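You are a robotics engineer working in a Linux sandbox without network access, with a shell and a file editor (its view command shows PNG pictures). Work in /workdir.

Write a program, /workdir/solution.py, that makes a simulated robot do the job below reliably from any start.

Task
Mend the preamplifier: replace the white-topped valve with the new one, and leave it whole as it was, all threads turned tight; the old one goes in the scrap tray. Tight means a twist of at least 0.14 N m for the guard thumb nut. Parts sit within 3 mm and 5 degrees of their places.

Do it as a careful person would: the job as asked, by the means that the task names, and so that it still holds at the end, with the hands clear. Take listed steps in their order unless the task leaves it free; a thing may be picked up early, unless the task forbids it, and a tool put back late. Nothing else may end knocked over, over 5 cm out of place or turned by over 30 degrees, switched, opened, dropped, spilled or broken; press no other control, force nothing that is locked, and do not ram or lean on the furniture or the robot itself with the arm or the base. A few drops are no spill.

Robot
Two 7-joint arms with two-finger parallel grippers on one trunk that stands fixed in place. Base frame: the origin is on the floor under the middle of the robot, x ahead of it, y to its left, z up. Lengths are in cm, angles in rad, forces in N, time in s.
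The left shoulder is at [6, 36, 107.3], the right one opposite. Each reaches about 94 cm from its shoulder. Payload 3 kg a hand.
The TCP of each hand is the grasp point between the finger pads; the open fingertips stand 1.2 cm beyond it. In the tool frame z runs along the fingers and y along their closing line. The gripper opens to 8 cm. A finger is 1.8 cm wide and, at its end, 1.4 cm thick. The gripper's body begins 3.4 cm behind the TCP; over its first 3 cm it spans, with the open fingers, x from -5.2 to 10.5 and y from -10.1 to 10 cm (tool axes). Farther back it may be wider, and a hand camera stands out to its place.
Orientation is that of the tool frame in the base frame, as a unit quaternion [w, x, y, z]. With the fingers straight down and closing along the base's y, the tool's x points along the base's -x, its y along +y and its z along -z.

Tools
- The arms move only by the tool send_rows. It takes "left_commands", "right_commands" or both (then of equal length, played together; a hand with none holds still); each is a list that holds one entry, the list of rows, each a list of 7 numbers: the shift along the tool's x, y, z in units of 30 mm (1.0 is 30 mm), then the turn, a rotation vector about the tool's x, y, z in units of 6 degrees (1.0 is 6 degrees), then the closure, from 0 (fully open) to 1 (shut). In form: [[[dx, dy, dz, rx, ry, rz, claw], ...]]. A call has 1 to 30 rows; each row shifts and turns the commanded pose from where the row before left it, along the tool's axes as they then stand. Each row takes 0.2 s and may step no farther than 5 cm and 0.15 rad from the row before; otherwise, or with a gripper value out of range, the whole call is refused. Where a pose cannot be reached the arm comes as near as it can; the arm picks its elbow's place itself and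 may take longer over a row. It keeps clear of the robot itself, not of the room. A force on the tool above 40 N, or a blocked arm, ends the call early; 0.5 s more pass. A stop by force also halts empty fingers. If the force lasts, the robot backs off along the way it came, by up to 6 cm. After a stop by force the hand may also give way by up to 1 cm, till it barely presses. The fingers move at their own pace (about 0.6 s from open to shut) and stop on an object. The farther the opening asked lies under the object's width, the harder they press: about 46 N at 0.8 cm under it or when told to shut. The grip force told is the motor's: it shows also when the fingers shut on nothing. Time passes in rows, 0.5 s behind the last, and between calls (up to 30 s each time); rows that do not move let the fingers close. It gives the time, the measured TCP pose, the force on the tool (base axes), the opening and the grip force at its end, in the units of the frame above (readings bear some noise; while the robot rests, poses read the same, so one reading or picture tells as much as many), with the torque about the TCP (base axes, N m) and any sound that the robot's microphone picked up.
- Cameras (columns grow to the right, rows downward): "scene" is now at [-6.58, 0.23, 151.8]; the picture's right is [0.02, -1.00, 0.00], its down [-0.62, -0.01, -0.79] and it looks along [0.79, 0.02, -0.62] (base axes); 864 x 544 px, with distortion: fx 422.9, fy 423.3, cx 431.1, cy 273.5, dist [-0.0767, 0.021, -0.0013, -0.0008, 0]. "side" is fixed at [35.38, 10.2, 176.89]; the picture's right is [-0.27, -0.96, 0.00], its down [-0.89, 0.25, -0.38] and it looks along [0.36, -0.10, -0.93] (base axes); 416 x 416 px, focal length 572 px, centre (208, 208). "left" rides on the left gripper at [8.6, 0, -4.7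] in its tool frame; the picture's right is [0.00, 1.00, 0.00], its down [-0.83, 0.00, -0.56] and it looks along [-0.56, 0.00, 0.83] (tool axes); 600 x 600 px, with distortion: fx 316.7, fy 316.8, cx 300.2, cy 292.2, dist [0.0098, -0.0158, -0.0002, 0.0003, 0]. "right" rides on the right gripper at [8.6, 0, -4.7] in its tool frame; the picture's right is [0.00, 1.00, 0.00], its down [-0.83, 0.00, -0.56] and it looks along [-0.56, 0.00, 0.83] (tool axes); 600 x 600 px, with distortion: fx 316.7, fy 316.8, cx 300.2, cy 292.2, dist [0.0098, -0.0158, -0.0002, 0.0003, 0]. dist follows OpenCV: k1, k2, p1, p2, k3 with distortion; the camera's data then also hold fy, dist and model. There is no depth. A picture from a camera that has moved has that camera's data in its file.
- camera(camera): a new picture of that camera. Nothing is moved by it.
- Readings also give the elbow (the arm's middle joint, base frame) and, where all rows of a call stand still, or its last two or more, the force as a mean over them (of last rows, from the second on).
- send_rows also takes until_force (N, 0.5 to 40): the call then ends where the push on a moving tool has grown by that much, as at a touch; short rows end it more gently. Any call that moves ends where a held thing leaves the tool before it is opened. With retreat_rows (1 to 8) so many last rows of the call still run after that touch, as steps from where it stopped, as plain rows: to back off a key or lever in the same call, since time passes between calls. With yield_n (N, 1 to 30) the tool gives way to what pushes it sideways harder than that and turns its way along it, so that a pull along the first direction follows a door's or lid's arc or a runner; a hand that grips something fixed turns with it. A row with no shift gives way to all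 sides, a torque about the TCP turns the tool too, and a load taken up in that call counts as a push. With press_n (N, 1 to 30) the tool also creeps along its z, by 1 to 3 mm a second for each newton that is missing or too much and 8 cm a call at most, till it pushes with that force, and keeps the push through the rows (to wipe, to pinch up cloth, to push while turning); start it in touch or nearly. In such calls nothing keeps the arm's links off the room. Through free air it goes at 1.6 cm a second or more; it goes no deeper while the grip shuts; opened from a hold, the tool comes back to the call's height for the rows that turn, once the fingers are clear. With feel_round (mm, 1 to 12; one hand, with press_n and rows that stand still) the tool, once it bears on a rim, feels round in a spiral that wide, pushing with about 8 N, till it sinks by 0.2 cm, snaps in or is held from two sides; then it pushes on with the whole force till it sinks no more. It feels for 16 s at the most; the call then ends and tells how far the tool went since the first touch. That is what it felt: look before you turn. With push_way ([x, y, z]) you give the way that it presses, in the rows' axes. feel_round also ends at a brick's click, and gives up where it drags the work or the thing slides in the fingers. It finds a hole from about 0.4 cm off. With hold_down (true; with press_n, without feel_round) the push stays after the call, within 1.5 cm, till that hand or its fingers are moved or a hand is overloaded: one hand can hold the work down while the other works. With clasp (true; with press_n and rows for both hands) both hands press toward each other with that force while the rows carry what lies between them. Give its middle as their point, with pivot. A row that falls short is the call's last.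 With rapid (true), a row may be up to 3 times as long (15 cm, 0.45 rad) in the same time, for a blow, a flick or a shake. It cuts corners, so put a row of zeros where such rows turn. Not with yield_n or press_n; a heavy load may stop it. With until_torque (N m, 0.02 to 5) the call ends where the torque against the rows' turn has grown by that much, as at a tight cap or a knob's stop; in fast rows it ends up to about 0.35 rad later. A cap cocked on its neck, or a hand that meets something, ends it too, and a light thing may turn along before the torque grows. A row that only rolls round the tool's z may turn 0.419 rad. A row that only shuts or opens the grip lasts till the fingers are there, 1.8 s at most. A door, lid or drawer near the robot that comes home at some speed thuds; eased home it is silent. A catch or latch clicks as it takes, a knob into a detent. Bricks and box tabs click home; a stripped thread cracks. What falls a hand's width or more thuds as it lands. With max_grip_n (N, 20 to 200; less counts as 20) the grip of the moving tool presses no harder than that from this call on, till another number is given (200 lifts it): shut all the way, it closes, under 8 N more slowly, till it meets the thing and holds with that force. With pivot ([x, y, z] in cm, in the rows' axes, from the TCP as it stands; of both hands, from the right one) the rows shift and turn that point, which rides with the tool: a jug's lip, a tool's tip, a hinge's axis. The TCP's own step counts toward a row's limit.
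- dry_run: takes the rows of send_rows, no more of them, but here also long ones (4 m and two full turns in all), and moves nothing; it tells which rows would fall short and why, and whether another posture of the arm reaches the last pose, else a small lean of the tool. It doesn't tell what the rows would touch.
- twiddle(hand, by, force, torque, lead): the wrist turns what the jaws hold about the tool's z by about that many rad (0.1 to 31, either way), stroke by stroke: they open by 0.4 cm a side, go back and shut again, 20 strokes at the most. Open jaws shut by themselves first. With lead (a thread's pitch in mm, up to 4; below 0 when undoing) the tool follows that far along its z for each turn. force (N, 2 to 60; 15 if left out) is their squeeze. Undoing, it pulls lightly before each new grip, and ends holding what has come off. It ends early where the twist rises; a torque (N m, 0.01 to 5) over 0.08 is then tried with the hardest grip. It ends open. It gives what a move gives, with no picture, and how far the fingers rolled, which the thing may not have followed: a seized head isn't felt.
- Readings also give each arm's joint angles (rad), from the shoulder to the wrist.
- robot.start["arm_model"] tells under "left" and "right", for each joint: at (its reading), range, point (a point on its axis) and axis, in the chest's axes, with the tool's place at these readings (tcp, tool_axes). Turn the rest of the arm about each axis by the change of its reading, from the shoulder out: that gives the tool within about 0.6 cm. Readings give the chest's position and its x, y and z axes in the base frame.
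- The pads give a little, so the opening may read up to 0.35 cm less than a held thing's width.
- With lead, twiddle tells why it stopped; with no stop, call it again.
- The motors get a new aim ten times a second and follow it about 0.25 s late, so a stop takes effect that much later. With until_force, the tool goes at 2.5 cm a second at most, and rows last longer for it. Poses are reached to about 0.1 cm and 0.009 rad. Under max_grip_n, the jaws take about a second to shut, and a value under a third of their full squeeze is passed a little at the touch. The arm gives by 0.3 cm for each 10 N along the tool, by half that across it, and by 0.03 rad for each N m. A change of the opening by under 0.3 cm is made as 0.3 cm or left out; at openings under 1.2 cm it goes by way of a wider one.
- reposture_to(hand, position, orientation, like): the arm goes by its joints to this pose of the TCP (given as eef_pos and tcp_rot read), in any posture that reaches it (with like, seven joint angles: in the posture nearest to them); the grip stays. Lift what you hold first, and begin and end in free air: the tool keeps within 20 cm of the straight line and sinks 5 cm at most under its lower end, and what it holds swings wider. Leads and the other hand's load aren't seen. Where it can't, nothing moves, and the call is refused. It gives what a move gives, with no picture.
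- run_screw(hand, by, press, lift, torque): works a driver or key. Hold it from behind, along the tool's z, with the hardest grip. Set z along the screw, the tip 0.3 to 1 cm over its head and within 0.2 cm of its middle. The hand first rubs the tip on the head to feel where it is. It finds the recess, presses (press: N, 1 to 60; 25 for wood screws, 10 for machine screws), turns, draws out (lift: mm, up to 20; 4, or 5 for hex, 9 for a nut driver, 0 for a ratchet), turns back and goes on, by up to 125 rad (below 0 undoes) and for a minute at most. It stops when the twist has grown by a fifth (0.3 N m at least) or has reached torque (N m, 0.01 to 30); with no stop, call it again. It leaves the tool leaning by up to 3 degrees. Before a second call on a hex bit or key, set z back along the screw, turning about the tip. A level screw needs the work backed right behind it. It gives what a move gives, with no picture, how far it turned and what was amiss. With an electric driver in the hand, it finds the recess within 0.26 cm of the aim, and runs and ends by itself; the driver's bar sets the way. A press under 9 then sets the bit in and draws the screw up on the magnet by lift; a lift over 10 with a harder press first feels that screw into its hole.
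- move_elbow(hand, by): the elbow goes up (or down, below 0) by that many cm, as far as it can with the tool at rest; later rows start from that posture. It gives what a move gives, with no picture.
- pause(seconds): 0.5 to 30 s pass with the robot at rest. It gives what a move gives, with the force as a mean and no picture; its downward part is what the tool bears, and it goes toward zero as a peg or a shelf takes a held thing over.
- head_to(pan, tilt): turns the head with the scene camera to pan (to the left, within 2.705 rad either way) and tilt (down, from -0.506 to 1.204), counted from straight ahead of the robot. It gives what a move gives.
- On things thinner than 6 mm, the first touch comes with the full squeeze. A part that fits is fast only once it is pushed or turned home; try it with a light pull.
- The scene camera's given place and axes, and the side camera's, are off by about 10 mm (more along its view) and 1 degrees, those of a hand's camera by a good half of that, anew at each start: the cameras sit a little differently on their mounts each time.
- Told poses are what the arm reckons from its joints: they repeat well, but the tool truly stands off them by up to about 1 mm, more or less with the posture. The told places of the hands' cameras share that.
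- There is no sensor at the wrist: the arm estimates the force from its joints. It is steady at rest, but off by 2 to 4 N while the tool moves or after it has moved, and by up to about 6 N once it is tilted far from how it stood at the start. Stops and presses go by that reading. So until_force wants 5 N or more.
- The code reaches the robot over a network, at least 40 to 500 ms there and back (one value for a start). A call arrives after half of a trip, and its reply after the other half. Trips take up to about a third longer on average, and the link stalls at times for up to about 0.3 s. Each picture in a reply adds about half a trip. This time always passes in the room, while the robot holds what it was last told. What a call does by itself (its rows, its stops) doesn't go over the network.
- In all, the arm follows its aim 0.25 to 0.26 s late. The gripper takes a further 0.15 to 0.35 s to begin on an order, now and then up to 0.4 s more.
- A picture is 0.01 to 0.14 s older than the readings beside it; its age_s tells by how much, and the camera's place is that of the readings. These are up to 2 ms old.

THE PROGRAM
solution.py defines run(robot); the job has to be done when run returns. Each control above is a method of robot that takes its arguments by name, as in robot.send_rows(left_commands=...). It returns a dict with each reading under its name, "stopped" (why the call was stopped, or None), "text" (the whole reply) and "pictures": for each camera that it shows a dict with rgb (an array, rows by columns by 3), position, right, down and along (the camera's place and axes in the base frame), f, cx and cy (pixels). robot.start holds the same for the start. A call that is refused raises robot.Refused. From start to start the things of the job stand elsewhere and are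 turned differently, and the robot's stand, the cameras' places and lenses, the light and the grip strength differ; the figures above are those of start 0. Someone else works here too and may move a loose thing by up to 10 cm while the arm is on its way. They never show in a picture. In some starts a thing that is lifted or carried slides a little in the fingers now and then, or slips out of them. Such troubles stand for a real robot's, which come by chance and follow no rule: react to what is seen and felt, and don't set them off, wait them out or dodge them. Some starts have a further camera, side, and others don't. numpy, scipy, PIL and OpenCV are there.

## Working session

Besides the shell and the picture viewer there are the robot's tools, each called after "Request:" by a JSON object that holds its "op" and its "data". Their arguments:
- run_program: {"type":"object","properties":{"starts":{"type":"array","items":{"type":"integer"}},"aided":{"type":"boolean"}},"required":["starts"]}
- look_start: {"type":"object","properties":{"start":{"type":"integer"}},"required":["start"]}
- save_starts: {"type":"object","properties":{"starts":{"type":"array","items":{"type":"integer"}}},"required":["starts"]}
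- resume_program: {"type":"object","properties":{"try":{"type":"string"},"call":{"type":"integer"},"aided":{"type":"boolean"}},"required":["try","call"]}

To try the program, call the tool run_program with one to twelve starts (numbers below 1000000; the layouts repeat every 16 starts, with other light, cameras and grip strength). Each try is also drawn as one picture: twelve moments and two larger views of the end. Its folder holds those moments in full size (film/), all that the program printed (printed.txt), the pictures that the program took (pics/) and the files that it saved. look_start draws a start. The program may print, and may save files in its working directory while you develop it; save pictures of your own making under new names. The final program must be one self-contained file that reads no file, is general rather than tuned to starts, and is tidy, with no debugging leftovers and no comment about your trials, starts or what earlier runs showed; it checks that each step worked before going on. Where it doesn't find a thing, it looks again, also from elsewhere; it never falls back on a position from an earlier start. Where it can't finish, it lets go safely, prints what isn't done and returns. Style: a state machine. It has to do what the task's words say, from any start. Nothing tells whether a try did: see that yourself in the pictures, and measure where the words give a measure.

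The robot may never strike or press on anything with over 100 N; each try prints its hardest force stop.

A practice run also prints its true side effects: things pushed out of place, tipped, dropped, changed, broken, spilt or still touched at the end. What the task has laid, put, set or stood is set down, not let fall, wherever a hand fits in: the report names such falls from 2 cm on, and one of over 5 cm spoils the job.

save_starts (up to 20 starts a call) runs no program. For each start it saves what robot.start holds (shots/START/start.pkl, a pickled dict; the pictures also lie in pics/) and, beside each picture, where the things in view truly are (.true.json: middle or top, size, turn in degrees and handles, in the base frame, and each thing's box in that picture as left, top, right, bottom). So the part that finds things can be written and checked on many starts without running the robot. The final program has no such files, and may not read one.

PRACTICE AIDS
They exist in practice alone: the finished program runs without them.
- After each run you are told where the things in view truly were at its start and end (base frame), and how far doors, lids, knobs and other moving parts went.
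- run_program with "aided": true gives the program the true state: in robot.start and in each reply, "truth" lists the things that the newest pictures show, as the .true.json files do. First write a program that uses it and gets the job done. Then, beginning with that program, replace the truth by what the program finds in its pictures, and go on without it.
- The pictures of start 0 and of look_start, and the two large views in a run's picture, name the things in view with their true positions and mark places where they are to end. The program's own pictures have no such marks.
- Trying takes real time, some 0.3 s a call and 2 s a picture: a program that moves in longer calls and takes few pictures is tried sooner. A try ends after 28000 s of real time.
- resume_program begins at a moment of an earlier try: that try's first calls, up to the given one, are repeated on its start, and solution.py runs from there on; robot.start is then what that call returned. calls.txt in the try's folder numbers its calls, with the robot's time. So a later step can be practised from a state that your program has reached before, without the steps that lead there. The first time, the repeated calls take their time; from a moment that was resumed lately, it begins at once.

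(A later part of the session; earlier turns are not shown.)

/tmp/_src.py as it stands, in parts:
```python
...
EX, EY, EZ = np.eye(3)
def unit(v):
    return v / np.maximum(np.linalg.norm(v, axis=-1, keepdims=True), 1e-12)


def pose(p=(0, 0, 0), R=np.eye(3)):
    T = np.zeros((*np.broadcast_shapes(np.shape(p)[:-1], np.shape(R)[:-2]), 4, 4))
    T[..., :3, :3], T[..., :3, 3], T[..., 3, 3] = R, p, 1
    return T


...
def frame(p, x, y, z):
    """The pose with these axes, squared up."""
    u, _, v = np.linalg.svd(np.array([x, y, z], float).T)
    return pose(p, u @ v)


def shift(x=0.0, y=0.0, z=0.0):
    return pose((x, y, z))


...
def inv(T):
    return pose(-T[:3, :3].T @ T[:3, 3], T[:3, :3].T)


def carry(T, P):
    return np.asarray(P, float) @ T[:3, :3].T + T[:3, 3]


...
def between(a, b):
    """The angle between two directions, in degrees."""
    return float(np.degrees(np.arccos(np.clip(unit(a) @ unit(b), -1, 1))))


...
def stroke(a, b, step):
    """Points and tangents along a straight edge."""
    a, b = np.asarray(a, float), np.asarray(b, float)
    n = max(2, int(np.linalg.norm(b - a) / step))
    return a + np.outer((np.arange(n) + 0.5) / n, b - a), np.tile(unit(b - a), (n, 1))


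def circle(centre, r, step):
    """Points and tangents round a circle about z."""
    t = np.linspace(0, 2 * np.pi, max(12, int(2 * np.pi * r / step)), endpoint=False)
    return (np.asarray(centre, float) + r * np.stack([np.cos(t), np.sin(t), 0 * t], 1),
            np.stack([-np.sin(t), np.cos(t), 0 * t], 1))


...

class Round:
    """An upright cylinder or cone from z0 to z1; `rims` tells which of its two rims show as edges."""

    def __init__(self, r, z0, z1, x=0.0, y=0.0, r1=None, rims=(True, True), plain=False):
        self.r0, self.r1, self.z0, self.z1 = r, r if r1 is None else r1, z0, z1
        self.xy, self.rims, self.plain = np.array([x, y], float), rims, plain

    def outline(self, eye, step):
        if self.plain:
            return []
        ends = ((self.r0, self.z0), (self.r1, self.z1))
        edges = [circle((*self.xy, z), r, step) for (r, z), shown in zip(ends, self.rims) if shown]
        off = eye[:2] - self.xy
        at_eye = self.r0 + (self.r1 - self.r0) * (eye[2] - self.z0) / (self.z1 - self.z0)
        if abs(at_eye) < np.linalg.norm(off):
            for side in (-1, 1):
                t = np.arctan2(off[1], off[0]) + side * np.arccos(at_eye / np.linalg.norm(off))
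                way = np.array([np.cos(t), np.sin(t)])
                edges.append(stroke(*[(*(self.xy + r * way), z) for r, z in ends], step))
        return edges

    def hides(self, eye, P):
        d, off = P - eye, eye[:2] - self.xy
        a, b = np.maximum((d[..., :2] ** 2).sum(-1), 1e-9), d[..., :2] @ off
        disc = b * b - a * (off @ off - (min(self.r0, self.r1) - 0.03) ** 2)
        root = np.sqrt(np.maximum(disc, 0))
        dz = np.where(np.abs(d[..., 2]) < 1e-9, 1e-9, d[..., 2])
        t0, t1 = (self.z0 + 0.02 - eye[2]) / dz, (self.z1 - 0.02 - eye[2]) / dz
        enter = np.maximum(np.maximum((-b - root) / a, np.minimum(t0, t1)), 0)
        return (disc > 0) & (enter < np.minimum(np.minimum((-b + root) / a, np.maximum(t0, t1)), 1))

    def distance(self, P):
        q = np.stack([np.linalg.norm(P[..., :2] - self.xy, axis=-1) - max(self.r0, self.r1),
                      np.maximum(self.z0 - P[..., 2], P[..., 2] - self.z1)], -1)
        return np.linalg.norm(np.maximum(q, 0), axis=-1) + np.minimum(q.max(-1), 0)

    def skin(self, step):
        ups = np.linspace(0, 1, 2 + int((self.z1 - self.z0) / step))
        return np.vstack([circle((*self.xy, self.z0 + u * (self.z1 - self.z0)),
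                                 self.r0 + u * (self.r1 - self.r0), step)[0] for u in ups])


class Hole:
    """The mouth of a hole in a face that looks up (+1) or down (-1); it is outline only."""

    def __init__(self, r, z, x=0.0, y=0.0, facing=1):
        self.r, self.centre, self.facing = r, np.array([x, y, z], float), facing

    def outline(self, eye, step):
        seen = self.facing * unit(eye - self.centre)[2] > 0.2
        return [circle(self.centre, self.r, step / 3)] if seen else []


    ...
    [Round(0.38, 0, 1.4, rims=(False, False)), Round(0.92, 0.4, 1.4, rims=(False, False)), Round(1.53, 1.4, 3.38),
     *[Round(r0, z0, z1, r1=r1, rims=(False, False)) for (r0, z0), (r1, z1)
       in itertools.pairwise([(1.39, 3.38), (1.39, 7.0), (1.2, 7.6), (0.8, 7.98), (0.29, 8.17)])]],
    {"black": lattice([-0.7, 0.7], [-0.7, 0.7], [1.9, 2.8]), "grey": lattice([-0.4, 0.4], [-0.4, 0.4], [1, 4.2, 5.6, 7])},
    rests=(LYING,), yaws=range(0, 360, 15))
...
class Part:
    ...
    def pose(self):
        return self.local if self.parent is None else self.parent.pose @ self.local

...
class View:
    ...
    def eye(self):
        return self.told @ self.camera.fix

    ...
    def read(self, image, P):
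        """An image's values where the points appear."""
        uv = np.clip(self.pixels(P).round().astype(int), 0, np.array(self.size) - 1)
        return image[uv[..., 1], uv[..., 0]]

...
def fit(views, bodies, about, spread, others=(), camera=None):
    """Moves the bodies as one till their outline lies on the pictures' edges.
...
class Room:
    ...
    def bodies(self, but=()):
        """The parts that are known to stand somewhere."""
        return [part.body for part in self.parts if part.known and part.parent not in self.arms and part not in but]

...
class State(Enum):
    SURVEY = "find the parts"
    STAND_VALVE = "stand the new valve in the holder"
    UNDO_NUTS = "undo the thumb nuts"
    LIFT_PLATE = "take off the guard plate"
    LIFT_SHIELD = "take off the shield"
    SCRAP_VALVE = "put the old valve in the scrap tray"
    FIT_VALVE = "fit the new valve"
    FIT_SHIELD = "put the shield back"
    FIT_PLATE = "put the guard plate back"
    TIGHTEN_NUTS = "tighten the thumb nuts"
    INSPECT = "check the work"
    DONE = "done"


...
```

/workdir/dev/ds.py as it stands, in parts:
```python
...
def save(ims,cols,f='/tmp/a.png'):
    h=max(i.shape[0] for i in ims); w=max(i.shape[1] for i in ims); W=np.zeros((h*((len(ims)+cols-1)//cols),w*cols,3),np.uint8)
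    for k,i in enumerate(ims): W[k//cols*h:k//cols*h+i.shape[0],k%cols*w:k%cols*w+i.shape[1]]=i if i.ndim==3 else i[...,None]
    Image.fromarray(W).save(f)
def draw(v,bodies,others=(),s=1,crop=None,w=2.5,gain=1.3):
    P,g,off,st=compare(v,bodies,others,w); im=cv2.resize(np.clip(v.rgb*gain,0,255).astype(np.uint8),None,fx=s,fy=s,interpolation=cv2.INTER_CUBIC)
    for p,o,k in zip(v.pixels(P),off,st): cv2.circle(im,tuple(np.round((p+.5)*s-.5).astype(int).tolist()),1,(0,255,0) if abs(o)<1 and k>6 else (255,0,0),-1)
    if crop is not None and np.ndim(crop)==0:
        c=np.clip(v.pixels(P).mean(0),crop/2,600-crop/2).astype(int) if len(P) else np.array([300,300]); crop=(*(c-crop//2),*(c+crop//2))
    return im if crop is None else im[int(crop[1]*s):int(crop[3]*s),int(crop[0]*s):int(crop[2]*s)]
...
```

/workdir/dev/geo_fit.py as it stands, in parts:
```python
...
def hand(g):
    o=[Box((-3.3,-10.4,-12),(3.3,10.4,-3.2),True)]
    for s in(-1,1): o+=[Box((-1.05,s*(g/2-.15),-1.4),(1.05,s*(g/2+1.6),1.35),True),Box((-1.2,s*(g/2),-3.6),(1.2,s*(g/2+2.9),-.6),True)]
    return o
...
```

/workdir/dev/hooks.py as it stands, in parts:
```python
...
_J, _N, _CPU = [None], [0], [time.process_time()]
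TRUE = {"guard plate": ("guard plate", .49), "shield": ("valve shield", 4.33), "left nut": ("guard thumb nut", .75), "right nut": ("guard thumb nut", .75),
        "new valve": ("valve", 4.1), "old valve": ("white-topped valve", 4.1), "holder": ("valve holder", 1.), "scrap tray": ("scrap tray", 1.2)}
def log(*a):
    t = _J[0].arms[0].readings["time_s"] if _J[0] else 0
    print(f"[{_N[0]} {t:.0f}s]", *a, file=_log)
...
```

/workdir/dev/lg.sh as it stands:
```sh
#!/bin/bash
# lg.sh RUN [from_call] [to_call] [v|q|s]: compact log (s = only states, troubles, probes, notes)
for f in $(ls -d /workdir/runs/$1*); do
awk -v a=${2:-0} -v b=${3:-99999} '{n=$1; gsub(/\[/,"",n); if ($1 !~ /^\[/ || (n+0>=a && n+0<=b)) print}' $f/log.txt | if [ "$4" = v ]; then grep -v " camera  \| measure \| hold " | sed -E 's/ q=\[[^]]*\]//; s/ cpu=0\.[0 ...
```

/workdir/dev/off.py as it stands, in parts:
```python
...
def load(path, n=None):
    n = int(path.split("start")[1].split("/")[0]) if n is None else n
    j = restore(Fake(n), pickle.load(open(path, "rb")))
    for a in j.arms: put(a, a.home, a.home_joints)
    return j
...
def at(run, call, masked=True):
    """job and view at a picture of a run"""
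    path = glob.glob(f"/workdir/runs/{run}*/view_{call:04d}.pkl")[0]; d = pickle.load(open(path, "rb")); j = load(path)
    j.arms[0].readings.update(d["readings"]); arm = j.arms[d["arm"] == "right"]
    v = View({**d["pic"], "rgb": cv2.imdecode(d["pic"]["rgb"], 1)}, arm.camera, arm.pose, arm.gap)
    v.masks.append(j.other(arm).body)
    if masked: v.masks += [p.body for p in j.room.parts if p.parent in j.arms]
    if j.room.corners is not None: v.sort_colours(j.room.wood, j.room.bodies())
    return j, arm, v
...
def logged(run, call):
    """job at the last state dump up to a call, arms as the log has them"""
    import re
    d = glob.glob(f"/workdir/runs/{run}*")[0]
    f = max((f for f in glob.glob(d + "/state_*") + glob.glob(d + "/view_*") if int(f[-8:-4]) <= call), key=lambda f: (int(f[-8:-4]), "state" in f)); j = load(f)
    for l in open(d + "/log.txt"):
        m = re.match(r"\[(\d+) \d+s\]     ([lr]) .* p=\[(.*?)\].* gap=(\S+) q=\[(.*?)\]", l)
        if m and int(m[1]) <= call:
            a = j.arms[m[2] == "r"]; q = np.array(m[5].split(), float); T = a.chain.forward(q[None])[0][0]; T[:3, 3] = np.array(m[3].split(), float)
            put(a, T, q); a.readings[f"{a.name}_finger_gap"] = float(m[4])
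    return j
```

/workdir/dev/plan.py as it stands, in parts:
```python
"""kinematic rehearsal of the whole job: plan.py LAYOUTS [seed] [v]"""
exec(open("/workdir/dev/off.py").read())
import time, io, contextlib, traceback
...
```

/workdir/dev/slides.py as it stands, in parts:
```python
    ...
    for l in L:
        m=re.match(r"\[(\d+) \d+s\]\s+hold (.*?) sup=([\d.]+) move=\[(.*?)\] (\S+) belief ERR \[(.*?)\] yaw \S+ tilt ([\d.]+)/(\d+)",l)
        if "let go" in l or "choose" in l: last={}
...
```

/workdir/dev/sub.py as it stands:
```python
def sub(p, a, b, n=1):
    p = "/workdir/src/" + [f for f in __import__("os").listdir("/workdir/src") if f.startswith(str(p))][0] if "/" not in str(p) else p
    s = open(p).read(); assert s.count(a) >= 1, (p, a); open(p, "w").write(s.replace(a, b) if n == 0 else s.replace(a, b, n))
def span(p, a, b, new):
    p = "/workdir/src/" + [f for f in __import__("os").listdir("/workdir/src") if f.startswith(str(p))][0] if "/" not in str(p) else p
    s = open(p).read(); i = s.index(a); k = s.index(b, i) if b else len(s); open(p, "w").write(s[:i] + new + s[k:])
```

```bash
cd /workdir && cat > dev/t_hold.py <<'EOF'
exec(open("/workdir/dev/off.py").read())
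import re, time
TRUE = {"guard plate": ("guard plate", .49), "shield": ("valve shield", 4.33), "left nut": ("guard thumb nut", .75), "right nut": ("guard thumb nut", .75),
        "new valve": ("valve", 4.1), "old valve": ("white-topped valve", 4.1)}
def cases(run):
    for d in sorted(glob.glob(f"/workdir/runs/{run}*")):
        for l in open(d + "/log.txt"):
            m = re.match(r"\[(\d+) \d+s\]\s+hold ", l)
            if m: yield d.split("/")[-1], int(m[1])
def slide_of(view, part, others):
    ahead = unit(view.hand[2, :3] * (-1, 0, -1))
    about = view.hand @ frame((0, 0, 0), np.cross(EY, ahead), EY, ahead)
    best = []
    for s in (0, 0.7, 1.4, 2.1):
        start = about @ shift(z=s) @ inv(about)
        move, support = fit([view], [(part.kind.shapes, start @ part.pose)], start @ about, (0.06, 0, 0.3, 0, 1.5, 0), others)
        best.append((support, (inv(about) @ move @ start @ about)[2, 3]))
    return best, about
for run, call in cases(sys.argv[1]):
    j, arm, v = at(run, call, masked=False); part = j.room.load(arm)
    if part is None: continue
    name, z = TRUE[part.name]; c = carry(part.pose, (0, 0, z))
    ts = [t for t in arm.readings.get("truth", []) if t["name"] == name and "centre" in t]
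    if not ts: continue
    t = min(ts, key=lambda t: np.linalg.norm(t["centre"] - c))
    t0 = time.process_time(); best, about = slide_of(v, part, j.room.bodies())
    e = (t["centre"] - c) @ about[:3, :3]
    print(run[-2:], call, part.name.replace(" ", "_"), f"{between(arm.pose[:3,2],-EZ):.0f}", f"{e[0]:.2f} {e[2]:.2f}", *[f"{a:.2f} {b:.2f}" for a, b in best], f"{time.process_time()-t0:.2f}", flush=True)
EOF
OMP_NUM_THREADS=1 timeout 560 python3 dev/t_hold.py 028 > /tmp/hold.txt; wc -l /tmp/hold.txt; python3 - <<'EOF'
import numpy as np, collections
R=[l.split() for l in open('/tmp/hold.txt')]
by=collections.defaultdict(list)
for r in R:
    v=np.array(r[3:],float); by[r[2].split('_')[-1]+('_h' if v[0]>30 else '')].append((r[0],r[1],v))
for k,L in by.items():
    A=np.array([x[2] for x in L]); e=A[:,4]-A[:,2]
    print(k,len(L),'true',A[:,2].mean().round(2),A[:,2].std().round(2),'fit0-true',np.percentile(e,[0,10,50,90,100]).round(2),'sup',np.percentile(A[:,3],[0,10,50]).round(2),'cpu',A[:,-1].mean().round(2))
    for a,b,v in L:
        s=v[3:11:2]; z=v[4:12:2]; i=s.argmax()
        if abs(z[i]-v[2])>0.25 or abs(v[2])>0.4: print('    ',a,b,'true',v[2],list(zip(s.tolist(),z.tolist())))
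EOF
```

```text
237 /tmp/hold.txt
valve 80 true 0.12 0.34 fit0-true [-1.61 -1.24 -0.06  0.12  0.37] sup [0.02 0.3  0.51] cpu 0.08
     33 53 true -0.02 [(0.44, 0.32), (0.45, 0.35), (0.34, 1.19), (0.21, 1.89)]
     33 97 true -0.09 [(0.55, 0.28), (0.53, 0.33), (0.37, 0.67), (0.19, 1.82)]
     33 137 true -0.03 [(0.54, 0.27), (0.54, 0.33), (0.37, 0.66), (0.24, 1.8)]
     34 47 true 0.01 [(0.49, -0.05), (0.5, 0.57), (0.51, 0.63), (0.18, 1.24)]
     34 156 true -0.05 [(0.44, 0.14), (0.45, 0.28), (0.37, 2.04), (0.3, 2.11)]
     36 185 true -0.05 [(0.49, 0.07), (0.5, 0.3), (0.29, 1.55), (0.37, 2.16)]
     37 49 true -0.0 [(0.2, 0.02), (0.29, 0.99), (0.29, 1.08), (0.11, 1.82)]
     37 51 true 0.02 [(0.32, 0.01), (0.4, 1.05), (0.38, 1.21), (0.38, 1.32)]
     37 72 true 0.01 [(0.62, -0.25), (0.55, 0.28), (0.27, 0.89), (0.26, 1.9)]
     39 222 true -0.15 [(0.35, -0.13), (0.43, 0.23), (0.34, 2.01), (0.34, 2.1)]
     41 61 true -0.06 [(0.45, 0.2), (0.45, 0.75), (0.4, 0.94), (0.18, 2.49)]
     41 66 true 0.07 [(0.52, 0.44), (0.49, 0.48), (0.38, 0.78), (0.13, 1.66)]
     41 74 true 0.08 [(0.32, 0.12), (0.52, 0.51), (0.28, 0.72), (0.18, 1.58)]
     41 82 true 0.26 [(0.36, 0.17), (0.66, 0.61), (0.3, 0.84), (0.29, 1.36)]
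     41 90 true 0.3 [(0.35, 0.19), (0.62, 0.62), (0.36, 0.91), (0.21, 1.54)]
     41 97 true 0.23 [(0.37, 0.23), (0.57, 0.64), (0.32, 0.91), (0.24, 1.56)]
     42 45 true 1.05 [(0.02, -0.18), (0.18, 1.29), (0.19, 1.13), (0.14, 1.94)]
     42 47 true 1.03 [(0.35, -0.55), (0.0, 0.71), (0.22, 1.16), (0.15, 1.91)]
     42 52 true 0.93 [(0.5, -0.45), (0.32, 0.68), (0.21, 0.93), (0.21, 2.36)]
     42 58 true 1.04 [(0.35, -0.52), (0.16, 0.72), (0.25, 1.27), (0.27, 2.28)]
     42 63 true 1.01 [(0.46, -0.4), (0.27, 0.85), (0.23, 1.02), (0.26, 1.67)]
     42 69 true 1.13 [(0.29, -0.48), (0.18, 1.18), (0.29, 1.33), (0.19, 1.44)]
     42 74 true 0.97 [(0.44, -0.37), (0.28, 0.52), (0.31, 0.97), (0.26, 1.63)]
     42 80 true 1.1 [(0.32, -0.49), (0.21, 1.19), (0.26, 1.32), (0.03, 1.93)]
     42 85 true 1.01 [(0.46, -0.34), (0.33, 0.57), (0.25, 1.03), (0.26, 1.69)]
valve_h 52 true 0.05 0.08 fit0-true [-0.27 -0.12  0.08  0.2   0.33] sup [0.05 0.28 0.47] cpu 0.08
     32 48 true -0.18 [(0.56, 0.15), (0.3, 0.82), (0.28, 1.39), (0.26, 2.07)]
     32 142 true 0.12 [(0.37, 0.2), (0.37, 0.25), (0.45, 1.41), (0.29, 2.06)]
     33 63 true 0.04 [(0.43, 0.11), (0.47, 0.59), (0.48, 1.41), (0.38, 2.11)]
     33 71 true 0.11 [(0.39, 0.09), (0.46, 0.5), (0.41, 1.45), (0.36, 2.12)]
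     33 95 true 0.03 [(0.44, 0.11), (0.5, 0.55), (0.46, 1.37), (0.4, 2.08)]
     33 103 true 0.04 [(0.51, 0.14), (0.47, 0.6), (0.53, 1.4), (0.38, 2.08)]
     33 135 true 0.1 [(0.44, 0.13), (0.5, 0.56), (0.49, 1.42), (0.39, 2.09)]
     34 65 true -0.12 [(0.52, 0.13), (0.58, 0.81), (0.5, 1.45), (0.49, 2.09)]
     37 70 true 0.07 [(0.35, 0.0), (0.59, 0.69), (0.52, 1.37), (0.38, 2.1)]
     37 78 true 0.07 [(0.44, 0.06), (0.69, 0.58), (0.67, 1.33), (0.44, 2.1)]
     37 86 true 0.14 [(0.67, 0.35), (0.73, 0.68), (0.63, 1.4), (0.48, 2.09)]
     37 94 true 0.08 [(0.35, 0.03), (0.72, 0.65), (0.63, 1.36), (0.49, 2.09)]
     37 110 true 0.13 [(0.47, 0.19), (0.72, 0.68), (0.68, 1.41), (0.52, 2.08)]
     37 118 true 0.16 [(0.68, 0.28), (0.71, 0.69), (0.6, 1.45), (0.44, 2.08)]
     37 128 true 0.1 [(0.66, 0.21), (0.67, 0.71), (0.55, 1.34), (0.41, 2.08)]
     37 136 true 0.14 [(0.47, 0.03), (0.62, 0.72), (0.58, 1.4), (0.47, 2.07)]
     37 144 true 0.18 [(0.54, 0.22), (0.67, 0.7), (0.57, 1.4), (0.47, 2.08)]
     39 50 true 0.09 [(0.28, -0.03), (0.42, 0.87), (0.44, 1.35), (0.32, 2.09)]
     41 64 true -0.1 [(0.36, -0.04), (0.52, 0.47), (0.22, 1.2), (0.18, 2.09)]
     41 72 true -0.07 [(0.22, -0.09), (0.41, 0.42), (0.15, 1.38), (0.14, 2.12)]
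     41 88 true 0.08 [(0.28, -0.19), (0.25, 0.4), (0.2, 1.39), (0.19, 2.09)]
     41 105 true 0.12 [(0.05, 0.05), (0.05, 0.76), (0.05, 1.36), (0.06, 2.13)]
nut 50 true 0.02 0.12 fit0-true [-0.11 -0.03  0.01  0.09  0.13] sup [0.33 0.51 0.75] cpu 0.07
plate 24 true -0.03 0.06 fit0-true [-0.08 -0.04  0.03  0.11  0.2 ] sup [0.35 0.42 0.6 ] cpu 0.16
shield 31 true 0.25 0.62 fit0-true [-1.69 -1.53 -0.05  0.06  0.08] sup [0.14 0.16 0.56] cpu 0.11
     40 150 true 1.68 [(0.15, 0.08), (0.39, 1.57), (0.39, 1.59), (0.4, 1.6)]
     40 156 true 1.65 [(0.16, 0.12), (0.44, 1.67), (0.54, 1.72), (0.52, 1.73)]
     40 161 true 1.68 [(0.14, 0.35), (0.35, 1.56), (0.37, 1.57), (0.37, 1.58)]
     40 167 true 1.63 [(0.25, -0.06), (0.5, 1.73), (0.49, 1.74), (0.47, 1.75)]
     40 172 true 1.66 [(0.16, 0.07), (0.32, 1.55), (0.32, 1.56), (0.32, 1.57)]
```

```bash
cd /workdir && cat > /tmp/v.py <<'EOF'
exec(open("/workdir/dev/off.py").read())
ims=[]
for run,call in (("028_start42",45),("028_start42",47),("028_start37",49),("028_start37",70),("028_start36",185),("028_start33",63)):
    j,arm,v=at(run,call,False); p=j.room.load(arm)
    ims.append(draw(v,[p.body],j.room.bodies(),1,(70,130,530,590)))
save(ims,3)
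EOF
python3 /tmp/v.py; W=230 dev/lg.sh 028_start42 40 60
```

```text
[41 74s] measure new valve sup=0.43 d=[0.04 0.02 0. ] ERR [-0.08 0.01 -0.04] yaw 52.4/-55.0 tilt 92.4/93
[45 79s] hold new valve sup=0.22 move=[-0.15 0. -0.14] -0.2 belief ERR [ 0.33 -0. -1. ] yaw 95.4/-51.0 tilt 92.2/93 fit ERR [ 0.18 -0. -1.15] yaw 93.1/-51.0 tilt 92.4/93
[47 86s] hold new valve sup=0.31 move=[-0.06 -0. -0.41] -1.7 belief ERR [ 0.28 -0.05 -1. ] yaw 4.9/-103.0 tilt 92.5/93 fit ERR [ 0.22 -0.05 -1.46] yaw 7.4/-103.0 tilt 94.2/93
[47 86s] measure holder sup=0.76 d=[ 0.02 -0.05 0. ] ERR [-0.04 -0.06 -0.09] yaw 32.9/-57.0 tilt 0.0/0
[49 90s] TROUBLE STAND_VALVE: the left hand met something on its way
[52 93s] hold new valve sup=0.35 move=[-0.06 0. -0.12] -0.4 belief ERR [ 0.34 -0.07 -1. ] yaw 6.9/-162.0 tilt 124.4/125 fit ERR [ 0.28 -0.07 -1.13] yaw 6.8/-162.0 tilt 124.8/125
[55 98s] measure preamplifier sup=0.51 d=[0.02 0.2 0. ] 
[55 98s] measure scrap tray sup=0.72 d=[ 0.08 -0.09 0. ] ERR [ 0.18 0.16 -0.09] yaw 91.4/-88.0 tilt 0.0/0
[55 98s] measure holder sup=0.81 d=[-0.01 0.04 0. ] 
[55 98s] STATE STAND_VALVE
[58 110s] hold new valve sup=0.39 move=[-0.11 0. -0.37] -1.3 belief ERR [ 0.31 -0.08 -1. ] yaw -3.7/-107.0 tilt 92.3/92 fit ERR [ 0.2 -0.08 -1.41] yaw -2.2/-107.0 tilt 93.5/92
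[58 110s] measure holder sup=0.88 d=[-0. -0.05 0. ] ERR [-0.05 -0.08 -0.09] yaw 33.1/-57.0 tilt 0.0/0
[60 114s] TROUBLE STAND_VALVE: the left hand met something on its way
```

View /tmp/a.png

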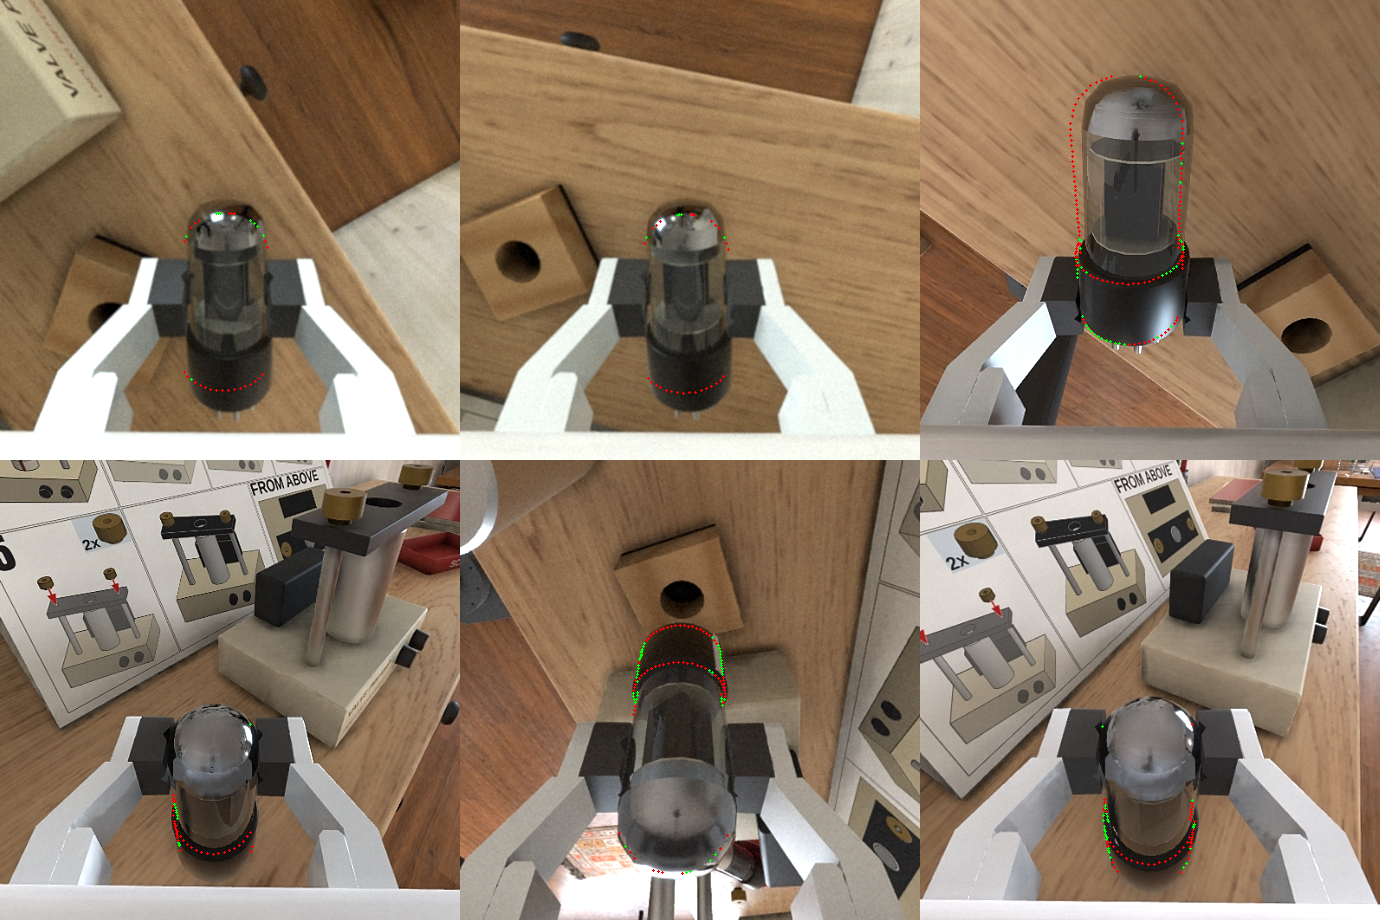

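```bash
cd /workdir && python3 - <<'EOF'
exec(open("/workdir/dev/sub.py").read())
sub(10,'''class Hole:''','''class Dome:
    """The upper half of a ball of radius r about a point z up the axis, flattened to a height."""

    def __init__(self, r, z, height):
        self.centre, self.size = z * EZ, np.array([r, r, height])

    def outline(self, eye, step):
        e = (eye - self.centre) / self.size
        across = unit(np.cross(e, EZ + 1e-6 * EX))
        F = frame(e / (e @ e), across, np.cross(unit(e), across), unit(e))
        P, D = circle((0, 0, 0), np.sqrt(max(1 - 1 / (e @ e), 0)), step / self.size[0])
        upper = carry(F, P)[:, 2] > 0
        return [(self.centre + carry(F, P[upper]) * self.size, unit(D[upper] @ F[:3, :3].T * self.size))]

    def hides(self, eye, P):
        e, d = (eye - self.centre) / self.size, (P - eye) / self.size
        nearest = e + d * np.clip(-(d @ e) / (d * d).sum(-1), 0, 1)[..., None]
        return np.linalg.norm(nearest, axis=-1) < 0.97

    def distance(self, P):
        return (np.linalg.norm((P - self.centre) / self.size, axis=-1) - 1) * self.size[2]

    def skin(self, step):
        return self.centre + np.vstack([circle((0, 0, np.sin(a)), np.cos(a), step)[0] for a in (0.5, 1.0, 1.4)]) * self.size


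class Hole:''')
span(15,'''     *[Round(r0, z0, z1, r1=r1''','''    {"black"''','''     Round(1.39, 3.38, 7.0, rims=(False, False)), Dome(1.39, 7.0, 1.2)],
''')
span(10,'class Round:','class Dome:','''class Round:
    """An upright cylinder from z0 to z1; `rims` tells which of its two rims show as edges."""

    def __init__(self, r, z0, z1, y=0.0, rims=(True, True), plain=False):
        self.r, self.z0, self.z1, self.xy, self.rims, self.plain = r, z0, z1, np.array([0, y], float), rims, plain

    def outline(self, eye, step):
        if self.plain:
            return []
        edges = [circle((*self.xy, z), self.r, step) for z, shown in zip((self.z0, self.z1), self.rims) if shown]
        off = eye[:2] - self.xy
        for side in (-1, 1) if self.r < np.linalg.norm(off) else ():
            t = np.arctan2(off[1], off[0]) + side * np.arccos(self.r / np.linalg.norm(off))
            foot = self.xy + self.r * np.array([np.cos(t), np.sin(t)])
            edges.append(stroke((*foot, self.z0), (*foot, self.z1), step))
        return edges

    def hides(self, eye, P):
        d, off = P - eye, eye[:2] - self.xy
        a, b = np.maximum((d[..., :2] ** 2).sum(-1), 1e-9), d[..., :2] @ off
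        disc = b * b - a * (off @ off - (self.r - 0.03) ** 2)
        root = np.sqrt(np.maximum(disc, 0))
        dz = np.where(np.abs(d[..., 2]) < 1e-9, 1e-9, d[..., 2])
        t0, t1 = (self.z0 + 0.02 - eye[2]) / dz, (self.z1 - 0.02 - eye[2]) / dz
        enter = np.maximum(np.maximum((-b - root) / a, np.minimum(t0, t1)), 0)
        return (disc > 0) & (enter < np.minimum(np.minimum((-b + root) / a, np.maximum(t0, t1)), 1))

    def distance(self, P):
        q = np.stack([np.linalg.norm(P[..., :2] - self.xy, axis=-1) - self.r,
                      np.maximum(self.z0 - P[..., 2], P[..., 2] - self.z1)], -1)
        return np.linalg.norm(np.maximum(q, 0), axis=-1) + np.minimum(q.max(-1), 0)

    def skin(self, step):
        heights = np.linspace(self.z0, self.z1, 2 + int((self.z1 - self.z0) / step))
        return np.vstack([circle((*self.xy, z), self.r, step)[0] for z in heights])


''')
EOF
cat > /tmp/v.py <<'EOF'
exec(open("/workdir/dev/off.py").read())
TRUE = {"new valve": ("valve", 4.1), "old valve": ("white-topped valve", 4.1)}
ims=[]
for run,call in (("028_start42",45),("028_start32",142),("028_start37",51),("028_start37",70),("028_start36",185),("028_start33",63),("028_start34",65),("028_start32",147)):
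    j,arm,v=at(run,call,False); p=j.room.load(arm)
    name, z = TRUE[p.name]; c = carry(p.pose, (0, 0, z)); t=[t for t in arm.readings["truth"] if t["name"]==name and "centre" in t][0]
    T=pose(t["centre"]-c)@p.pose
    ims.append(draw(v,[(p.kind.shapes,T)],j.room.bodies(),1.25,(160,180,440,590),gain=1.6))
save(ims,4)
EOF
python3 /tmp/v.py
```

```text
(no output)
```

View /tmp/a.png

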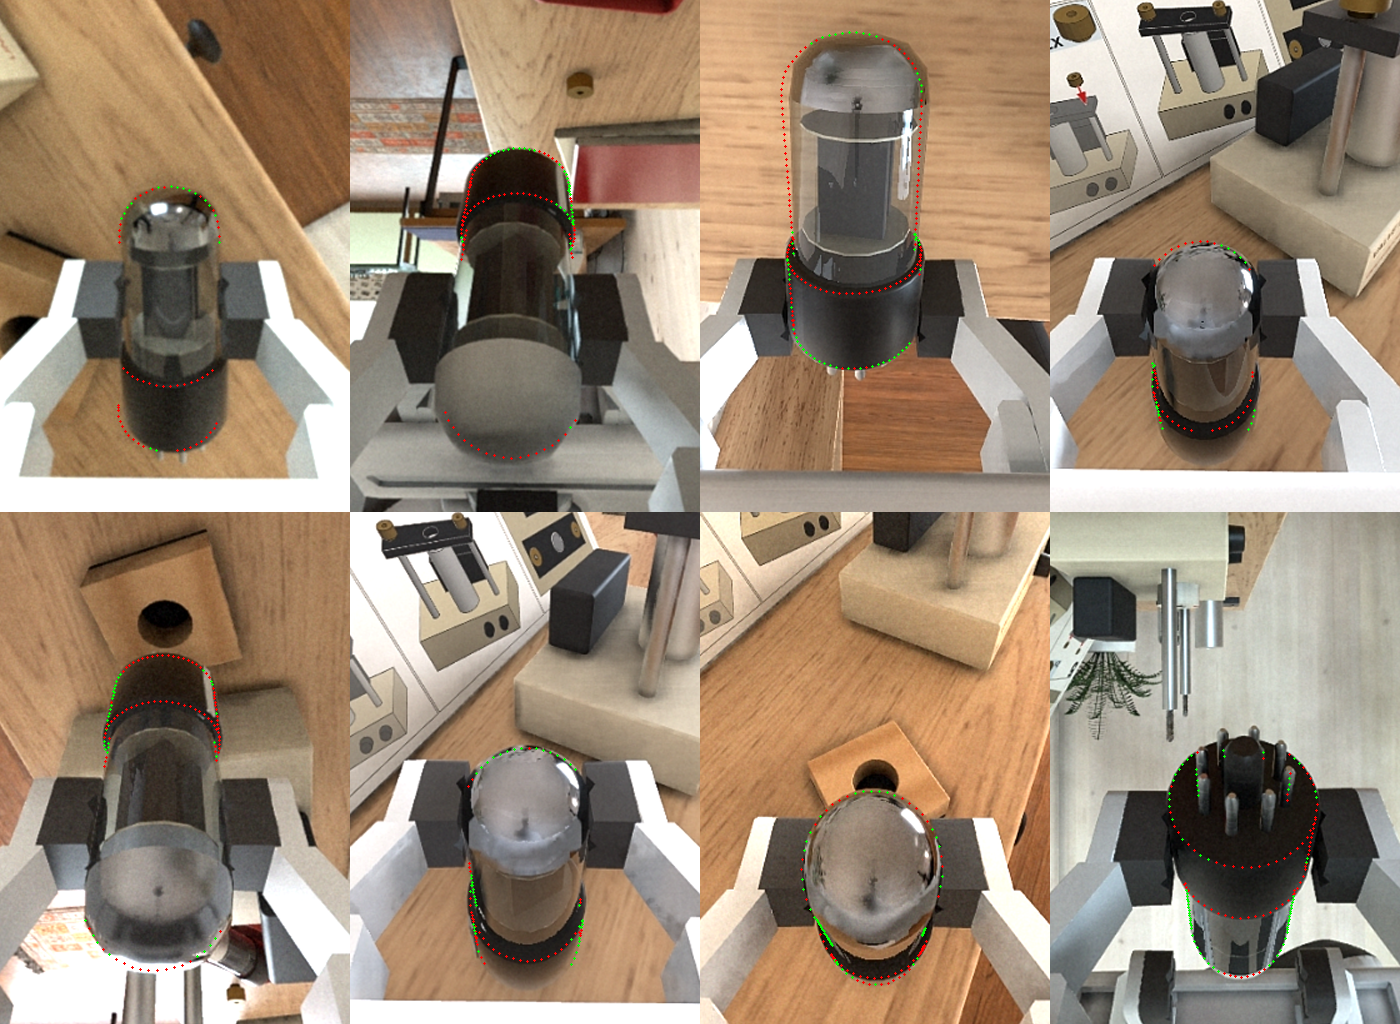

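```bash
cd /workdir && sed -i 's/(0.06, 0, 0.3, 0, 1.5, 0)/eval(sys.argv[2])/; s/^    if part is None: continue/    if part is None or (len(sys.argv) > 3 and sys.argv[3] not in part.name): continue/' dev/t_hold.py && cat > /tmp/an.py <<'EOF'
import numpy as np, collections, sys
R=[l.split() for l in open(sys.argv[1])]
by=collections.defaultdict(list)
for r in R:
    v=np.array(r[3:],float); by[r[2].split('_')[-1]+('_h' if v[0]>30 else '')].append((r[0],r[1],v))
for k,L in by.items():
    A=np.array([x[2] for x in L]); ok=np.abs(A[:,2])<0.5; e=(A[:,4]-A[:,2])[ok]
    print(k,len(L),'fit0-true',np.percentile(e,[0,10,50,90,100]).round(2),'sup',np.percentile(A[ok,3],[0,10,50]).round(2),'cpu',A[:,-1].mean().round(2))
    for a,b,v in L:
        s=v[3:11:2]; z=v[4:12:2]; i=s.argmax()
        if abs(z[i]-v[2])>0.3 or abs(v[2])>0.4: print('    ',a,b,'true',v[1],v[2],list(zip(s.tolist(),z.tolist())))
EOF
(OMP_NUM_THREADS=1 python3 dev/t_hold.py 028 "(0.1,0.1,0.3,1.5,1.5,1.5)" valve > /tmp/hold1.txt &
OMP_NUM_THREADS=1 python3 dev/t_hold.py 028 "(0.05,0.1,0.3,1,0,0)" valve > /tmp/hold2.txt; wait); sleep 3; python3 /tmp/an.py /tmp/hold1.txt; python3 /tmp/an.py /tmp/hold2.txt | grep -v "^    "; python3 /tmp/an.py /tmp/hold2.txt | wc -l
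```

```text
valve 80 fit0-true [-0.23 -0.15 -0.06  0.04  0.18] sup [0.4  0.51 0.65] cpu 0.08
     41 82 true -0.16 0.26 [(0.53, 0.22), (0.56, 0.6), (0.46, 0.81), (0.42, 1.34)]
     41 97 true -0.24 0.23 [(0.52, 0.26), (0.53, 0.63), (0.47, 0.84), (0.18, 1.52)]
     42 45 true 0.08 1.05 [(0.11, -0.41), (0.51, 1.0), (0.4, 1.13), (0.29, 1.82)]
     42 47 true 0.12 1.03 [(0.36, 0.0), (0.51, 1.09), (0.55, 1.22), (0.27, 1.88)]
     42 52 true -0.5 0.93 [(0.38, -0.44), (0.34, 0.64), (0.3, 0.93), (0.19, 2.36)]
     42 58 true 0.1 1.04 [(0.25, -0.48), (0.54, 1.11), (0.53, 1.21), (0.47, 1.33)]
     42 63 true -0.49 1.01 [(0.5, -0.38), (0.41, 0.74), (0.33, 0.99), (0.25, 1.66)]
     42 69 true 0.05 1.13 [(0.28, -0.44), (0.55, 1.16), (0.59, 1.27), (0.56, 1.36)]
     42 74 true -0.64 0.97 [(0.46, -0.36), (0.33, 0.67), (0.33, 0.99), (0.26, 1.63)]
     42 80 true 0.05 1.1 [(0.26, -0.41), (0.59, 1.15), (0.54, 1.26), (0.49, 1.35)]
     42 85 true -0.53 1.01 [(0.41, -0.34), (0.36, 0.73), (0.32, 1.05), (0.25, 1.69)]
valve_h 52 fit0-true [-0.23 -0.05  0.05  0.14  0.26] sup [0.2  0.57 0.64] cpu 0.08
     37 70 true -0.01 0.07 [(0.53, 0.2), (0.61, 0.42), (0.44, 1.39), (0.4, 2.01)]
     37 94 true -0.01 0.08 [(0.51, 0.15), (0.61, 0.52), (0.54, 1.35), (0.41, 2.09)]
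     37 110 true 0.01 0.13 [(0.66, 0.14), (0.67, 0.51), (0.45, 1.24), (0.32, 2.03)]
     37 128 true 0.04 0.1 [(0.59, 0.12), (0.64, 0.53), (0.55, 1.26), (0.3, 2.07)]
valve 80 fit0-true [-0.23 -0.14 -0.05  0.07  0.33] sup [0.31 0.45 0.63] cpu 0.08
valve_h 52 fit0-true [-0.26 -0.03  0.11  0.27  0.4 ] sup [0.21 0.4  0.52] cpu 0.08
35
```

```bash
cd /workdir && cat dev/exp.py; W=260 dev/lg.sh 029_start32 156 175 v | head -40; grep -h -c "probe new valve" runs/028*/log.txt | tr '\n' ' '
```

```text
_fi = Worker.feel_in
def feel_in(self, part, base, local, socket):
    if part is self.shield: socket = Socket(8.4, 0.05)
    try: goal = _fi(self, part, base, local, socket)
    except Trouble: goal = base.pose @ local; log("EXP first failed")
    arm = part.parent; T0 = arm.pose; T0[2, 3] = (goal @ inv(part.local))[2, 3]
    h = 3.9 if part is self.shield else socket.depth
    for r, a in ((.12, 0), (.12, 130), (.2, 250), (.2, 40), (.28, 170), (.28, 300)) if part is not self.nuts[0] else ():
        arm.move(raised(arm.pose, T0[2, 3] + h + .5 - arm.pose[2, 3]), cm=.5)
        d = r * np.array([np.cos(np.radians(a)), np.sin(np.radians(a)), 0])
        arm.settle(raised(pose(d) @ T0, h + .5), .06)
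        arm.feel(raised(arm.pose, -h - 1)); s = f"EXP {part.name} r={r} touch {arm.pose[:3, 3] - T0[:3, 3]}"
        for k in range(2):
            if arm.pose[2, 3] - T0[2, 3] < .3: break
            t = arm.readings["time_s"]
            arm.play([arm.pose] * 2, press_n=9, feel_round=4)
            txt = [l for l in arm.readings["text"].split("\n") if l.strip() and not l.startswith(("stops so far", "left_", "right_", "chest", "head", "time_s", "truth", "left joints", "right joints"))]
            s += f" -> {arm.pose[:3, 3] - T0[:3, 3]} {arm.readings['time_s'] - t:.0f}s F={arm.reading('ft_force')} {txt}"
        log(s)
        if arm.pose[2, 3] - T0[2, 3] < .3: T0[:2, 3] = arm.pose[:2, 3]
    if arm.pose[2, 3] - T0[2, 3] > .3:
        arm.move(raised(arm.pose, socket.depth + 2), cm=.5)
        return _fi(self, part, base, local, socket)
    if part is self.nuts[1]: raise SystemExit
    return goal
Worker.feel_in = feel_in
[156 687s] STATE FIT_VALVE
[157 691s] r rows 14 p=[ 47.95 -36.05 118.32] yaw=0.0 lean=0.3 F=[-0.4 1.4 1.6] Mz=0.05 gap=4.84
[158 694s] l rows 13 p=[75.55 18.89 96.13] yaw=0.2 lean=0.3 F=[-1.8 0.4 2.7] Mz=-0.15 gap=4.51
[159 694s] stripe? cam yaw 0 None
[160 698s] l rows 12 p=[77.81 15.82 96.3 ] yaw=75.3 lean=0.2 F=[-1.1 1.1 1.5] Mz=-0.12 gap=4.51
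[161 698s] stripe? cam yaw 75 None
[162 704s] l rows 24 p=[78.16 19.63 92.89] yaw=-75.0 lean=0.3 F=[-0.7 1.5 1.6] Mz=-0.15 gap=4.51
[163 704s] stripe? cam yaw -75 None
[164 708s] l rows 10 p=[79.03 19.52 92.94] yaw=-135.1 lean=0.4 F=[-0.4 0.4 1. ] Mz=0.02 gap=4.51
[165 708s] stripe? cam yaw -135 -157.1 facing 0.95
[166 710s] l rows 5 p=[79.09 19.12 92.92] yaw=-157.0 lean=0.2 F=[0.8 1.2 0. ] Mz=-0.29 gap=4.51
[167 710s] stripe? cam yaw -157 -155.5 facing 1.00
[167 710s] stripe True ERR [-0.15 -0.04 -0.05] yaw -156.2/116.0 tilt 0.0/0
[167 710s] choose new valve ('left', array([0. , 0. , 6.1]), array([ 0., 0., -1.]))
[168 711s] l rows 1 p=[79.08 19.11 92.94] yaw=-157.0 lean=0.2 F=[0.8 1.2 0. ] Mz=-0.29 gap=4.51
[169 714s] l rows 10 p=[78.28 18.87 90.65] yaw=-106.0 lean=0.2 F=[0.1 1.2 2. ] Mz=-0.25 gap=4.51
[171 716s] l rows 2 p=[78.37 18.96 90.66] yaw=-106.1 lean=0.2 F=[-0.1 1.2 1.3] Mz=-0.20 gap=4.51
[172 718s] l rows 10 {'until_force': 6.0} p=[78.47 18.96 86.59] yaw=-106.1 lean=0.3 F=[-1. 0.8 2.2] Mz=0.09 gap=4.51
[174 721s] l rows 1 p=[78.48 18.96 86.62] yaw=-106.1 lean=0.4 F=[-1.3 0.9 2.2] Mz=0.09 gap=2.71
[175 723s] l rows 10 p=[78.51 18.89 88.99] yaw=-106.1 lean=0.4 F=[-0.9 1.8 -1.7] Mz=-0.14 gap=2.71
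2 0 2 3 3 0 0 26 3 0 0 2 
```

```bash
cd /workdir && grep "EXP" runs/029_start32/log.txt | sed -E 's/  +/ /g; s/F=\[[^]]*\]//g' | cut -c1-330 | awk 'NR%3==0'; grep -h "feel_round" runs/029_start32/log.txt | sed -E 's/.*cpu=[0-9.]* //' | cut -c1-250 | sed -E 's/[-0-9.]+/N/g' | sort | uniq -c
```

```text
[194 768s] EXP new valve r=0.2 touch [-0.03 -0.08 0.39] -> [-0.24 -0.13 0.15] 8s  ['the left tool went since the first touch: [-0.21, -0.04, 0.04]', 'stopped in row 2 (left hand): it sank and bears again, or is held from two sides; the commanded pose is now the measured one']
[207 795s] EXP new valve r=0.28 touch [ 0.11 -0.21 1.4 ] -> [ 0.08 -0.04 0.13] 4s  ['the left tool went since the first touch: [-0.05, 0.2, -1.27]', 'stopped in row 2 (left hand): it sank and bears again, or is held from two sides; the commanded pose is now the measured one']
[240 890s] EXP shield r=0.2 touch [ 0.01 -0.07 0.41] -> [0.45 0.08 0.01] 7s  ['the left tool went since the first touch: [0.41, 0.13, 0.0]', 'stopped in row 2 (left hand): it sank and bears again, or is held from two sides; the commanded pose is now the measured one']
[254 929s] EXP shield r=0.28 touch [ 0.15 -0.28 3.47] -> [ 0.22 -0.05 0.02] 6s  ['the left tool went since the first touch: [0.07, 0.22, -3.45]', 'stopped in row 2 (left hand): it sank and bears again, or is held from two sides; the commanded pose is now the measured one']
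[284 999s] EXP guard plate r=0.2 touch [-0.11 -0.11 2.04] -> [-0.12 -0.32 1.09] 5s  ['the left tool went since the first touch: [-0.02, -0.17, -0.93]', 'stopped in row 2 (left hand): it sank and bears again, or is held from two sides; the commanded pose is now the measured one'] -> [ 0.02 -0.02 0.08] 6s  ['the left tool went sin
[298 1038s] EXP guard plate r=0.28 touch [ 0.15 -0.23 2.04] -> [ 0.1 -0.04 -0.1 ] 5s  ['the left tool went since the first touch: [-0.06, 0.19, -2.1]', 'stopped in row 2 (left hand): it sank and bears again, or is held from two sides; the commanded pose is now the measured one']
[328 1090s] EXP right nut r=0.2 touch [-0.05 -0.27 0.59] -> [ 0. -0.01 -0.04] 4s  ['the right tool went since the first touch: [0.05, 0.26, -0.63]', 'stopped in row 2 (right hand): it sank and bears again, or is held from two sides; the commanded pose is now the measured one']
[341 1117s] EXP right nut r=0.28 touch [ 0.14 -0.21 0.61] -> [-0.01 0.02 -0.03] 4s  ['the right tool went since the first touch: [-0.14, 0.24, -0.63]', 'stopped in row 2 (right hand): it sank and bears again, or is held from two sides; the commanded pose is now the measured one']
      1 the left tool went since the first touch: [N, N, N]
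     17 the left tool went since the first touch: [N, N, N] stopped in row N: it sank and bears again, or is held from two sides
      4 the right tool went since the first touch: [N, N, N] stopped in row N: it sank and bears again, or is held from two sides
```

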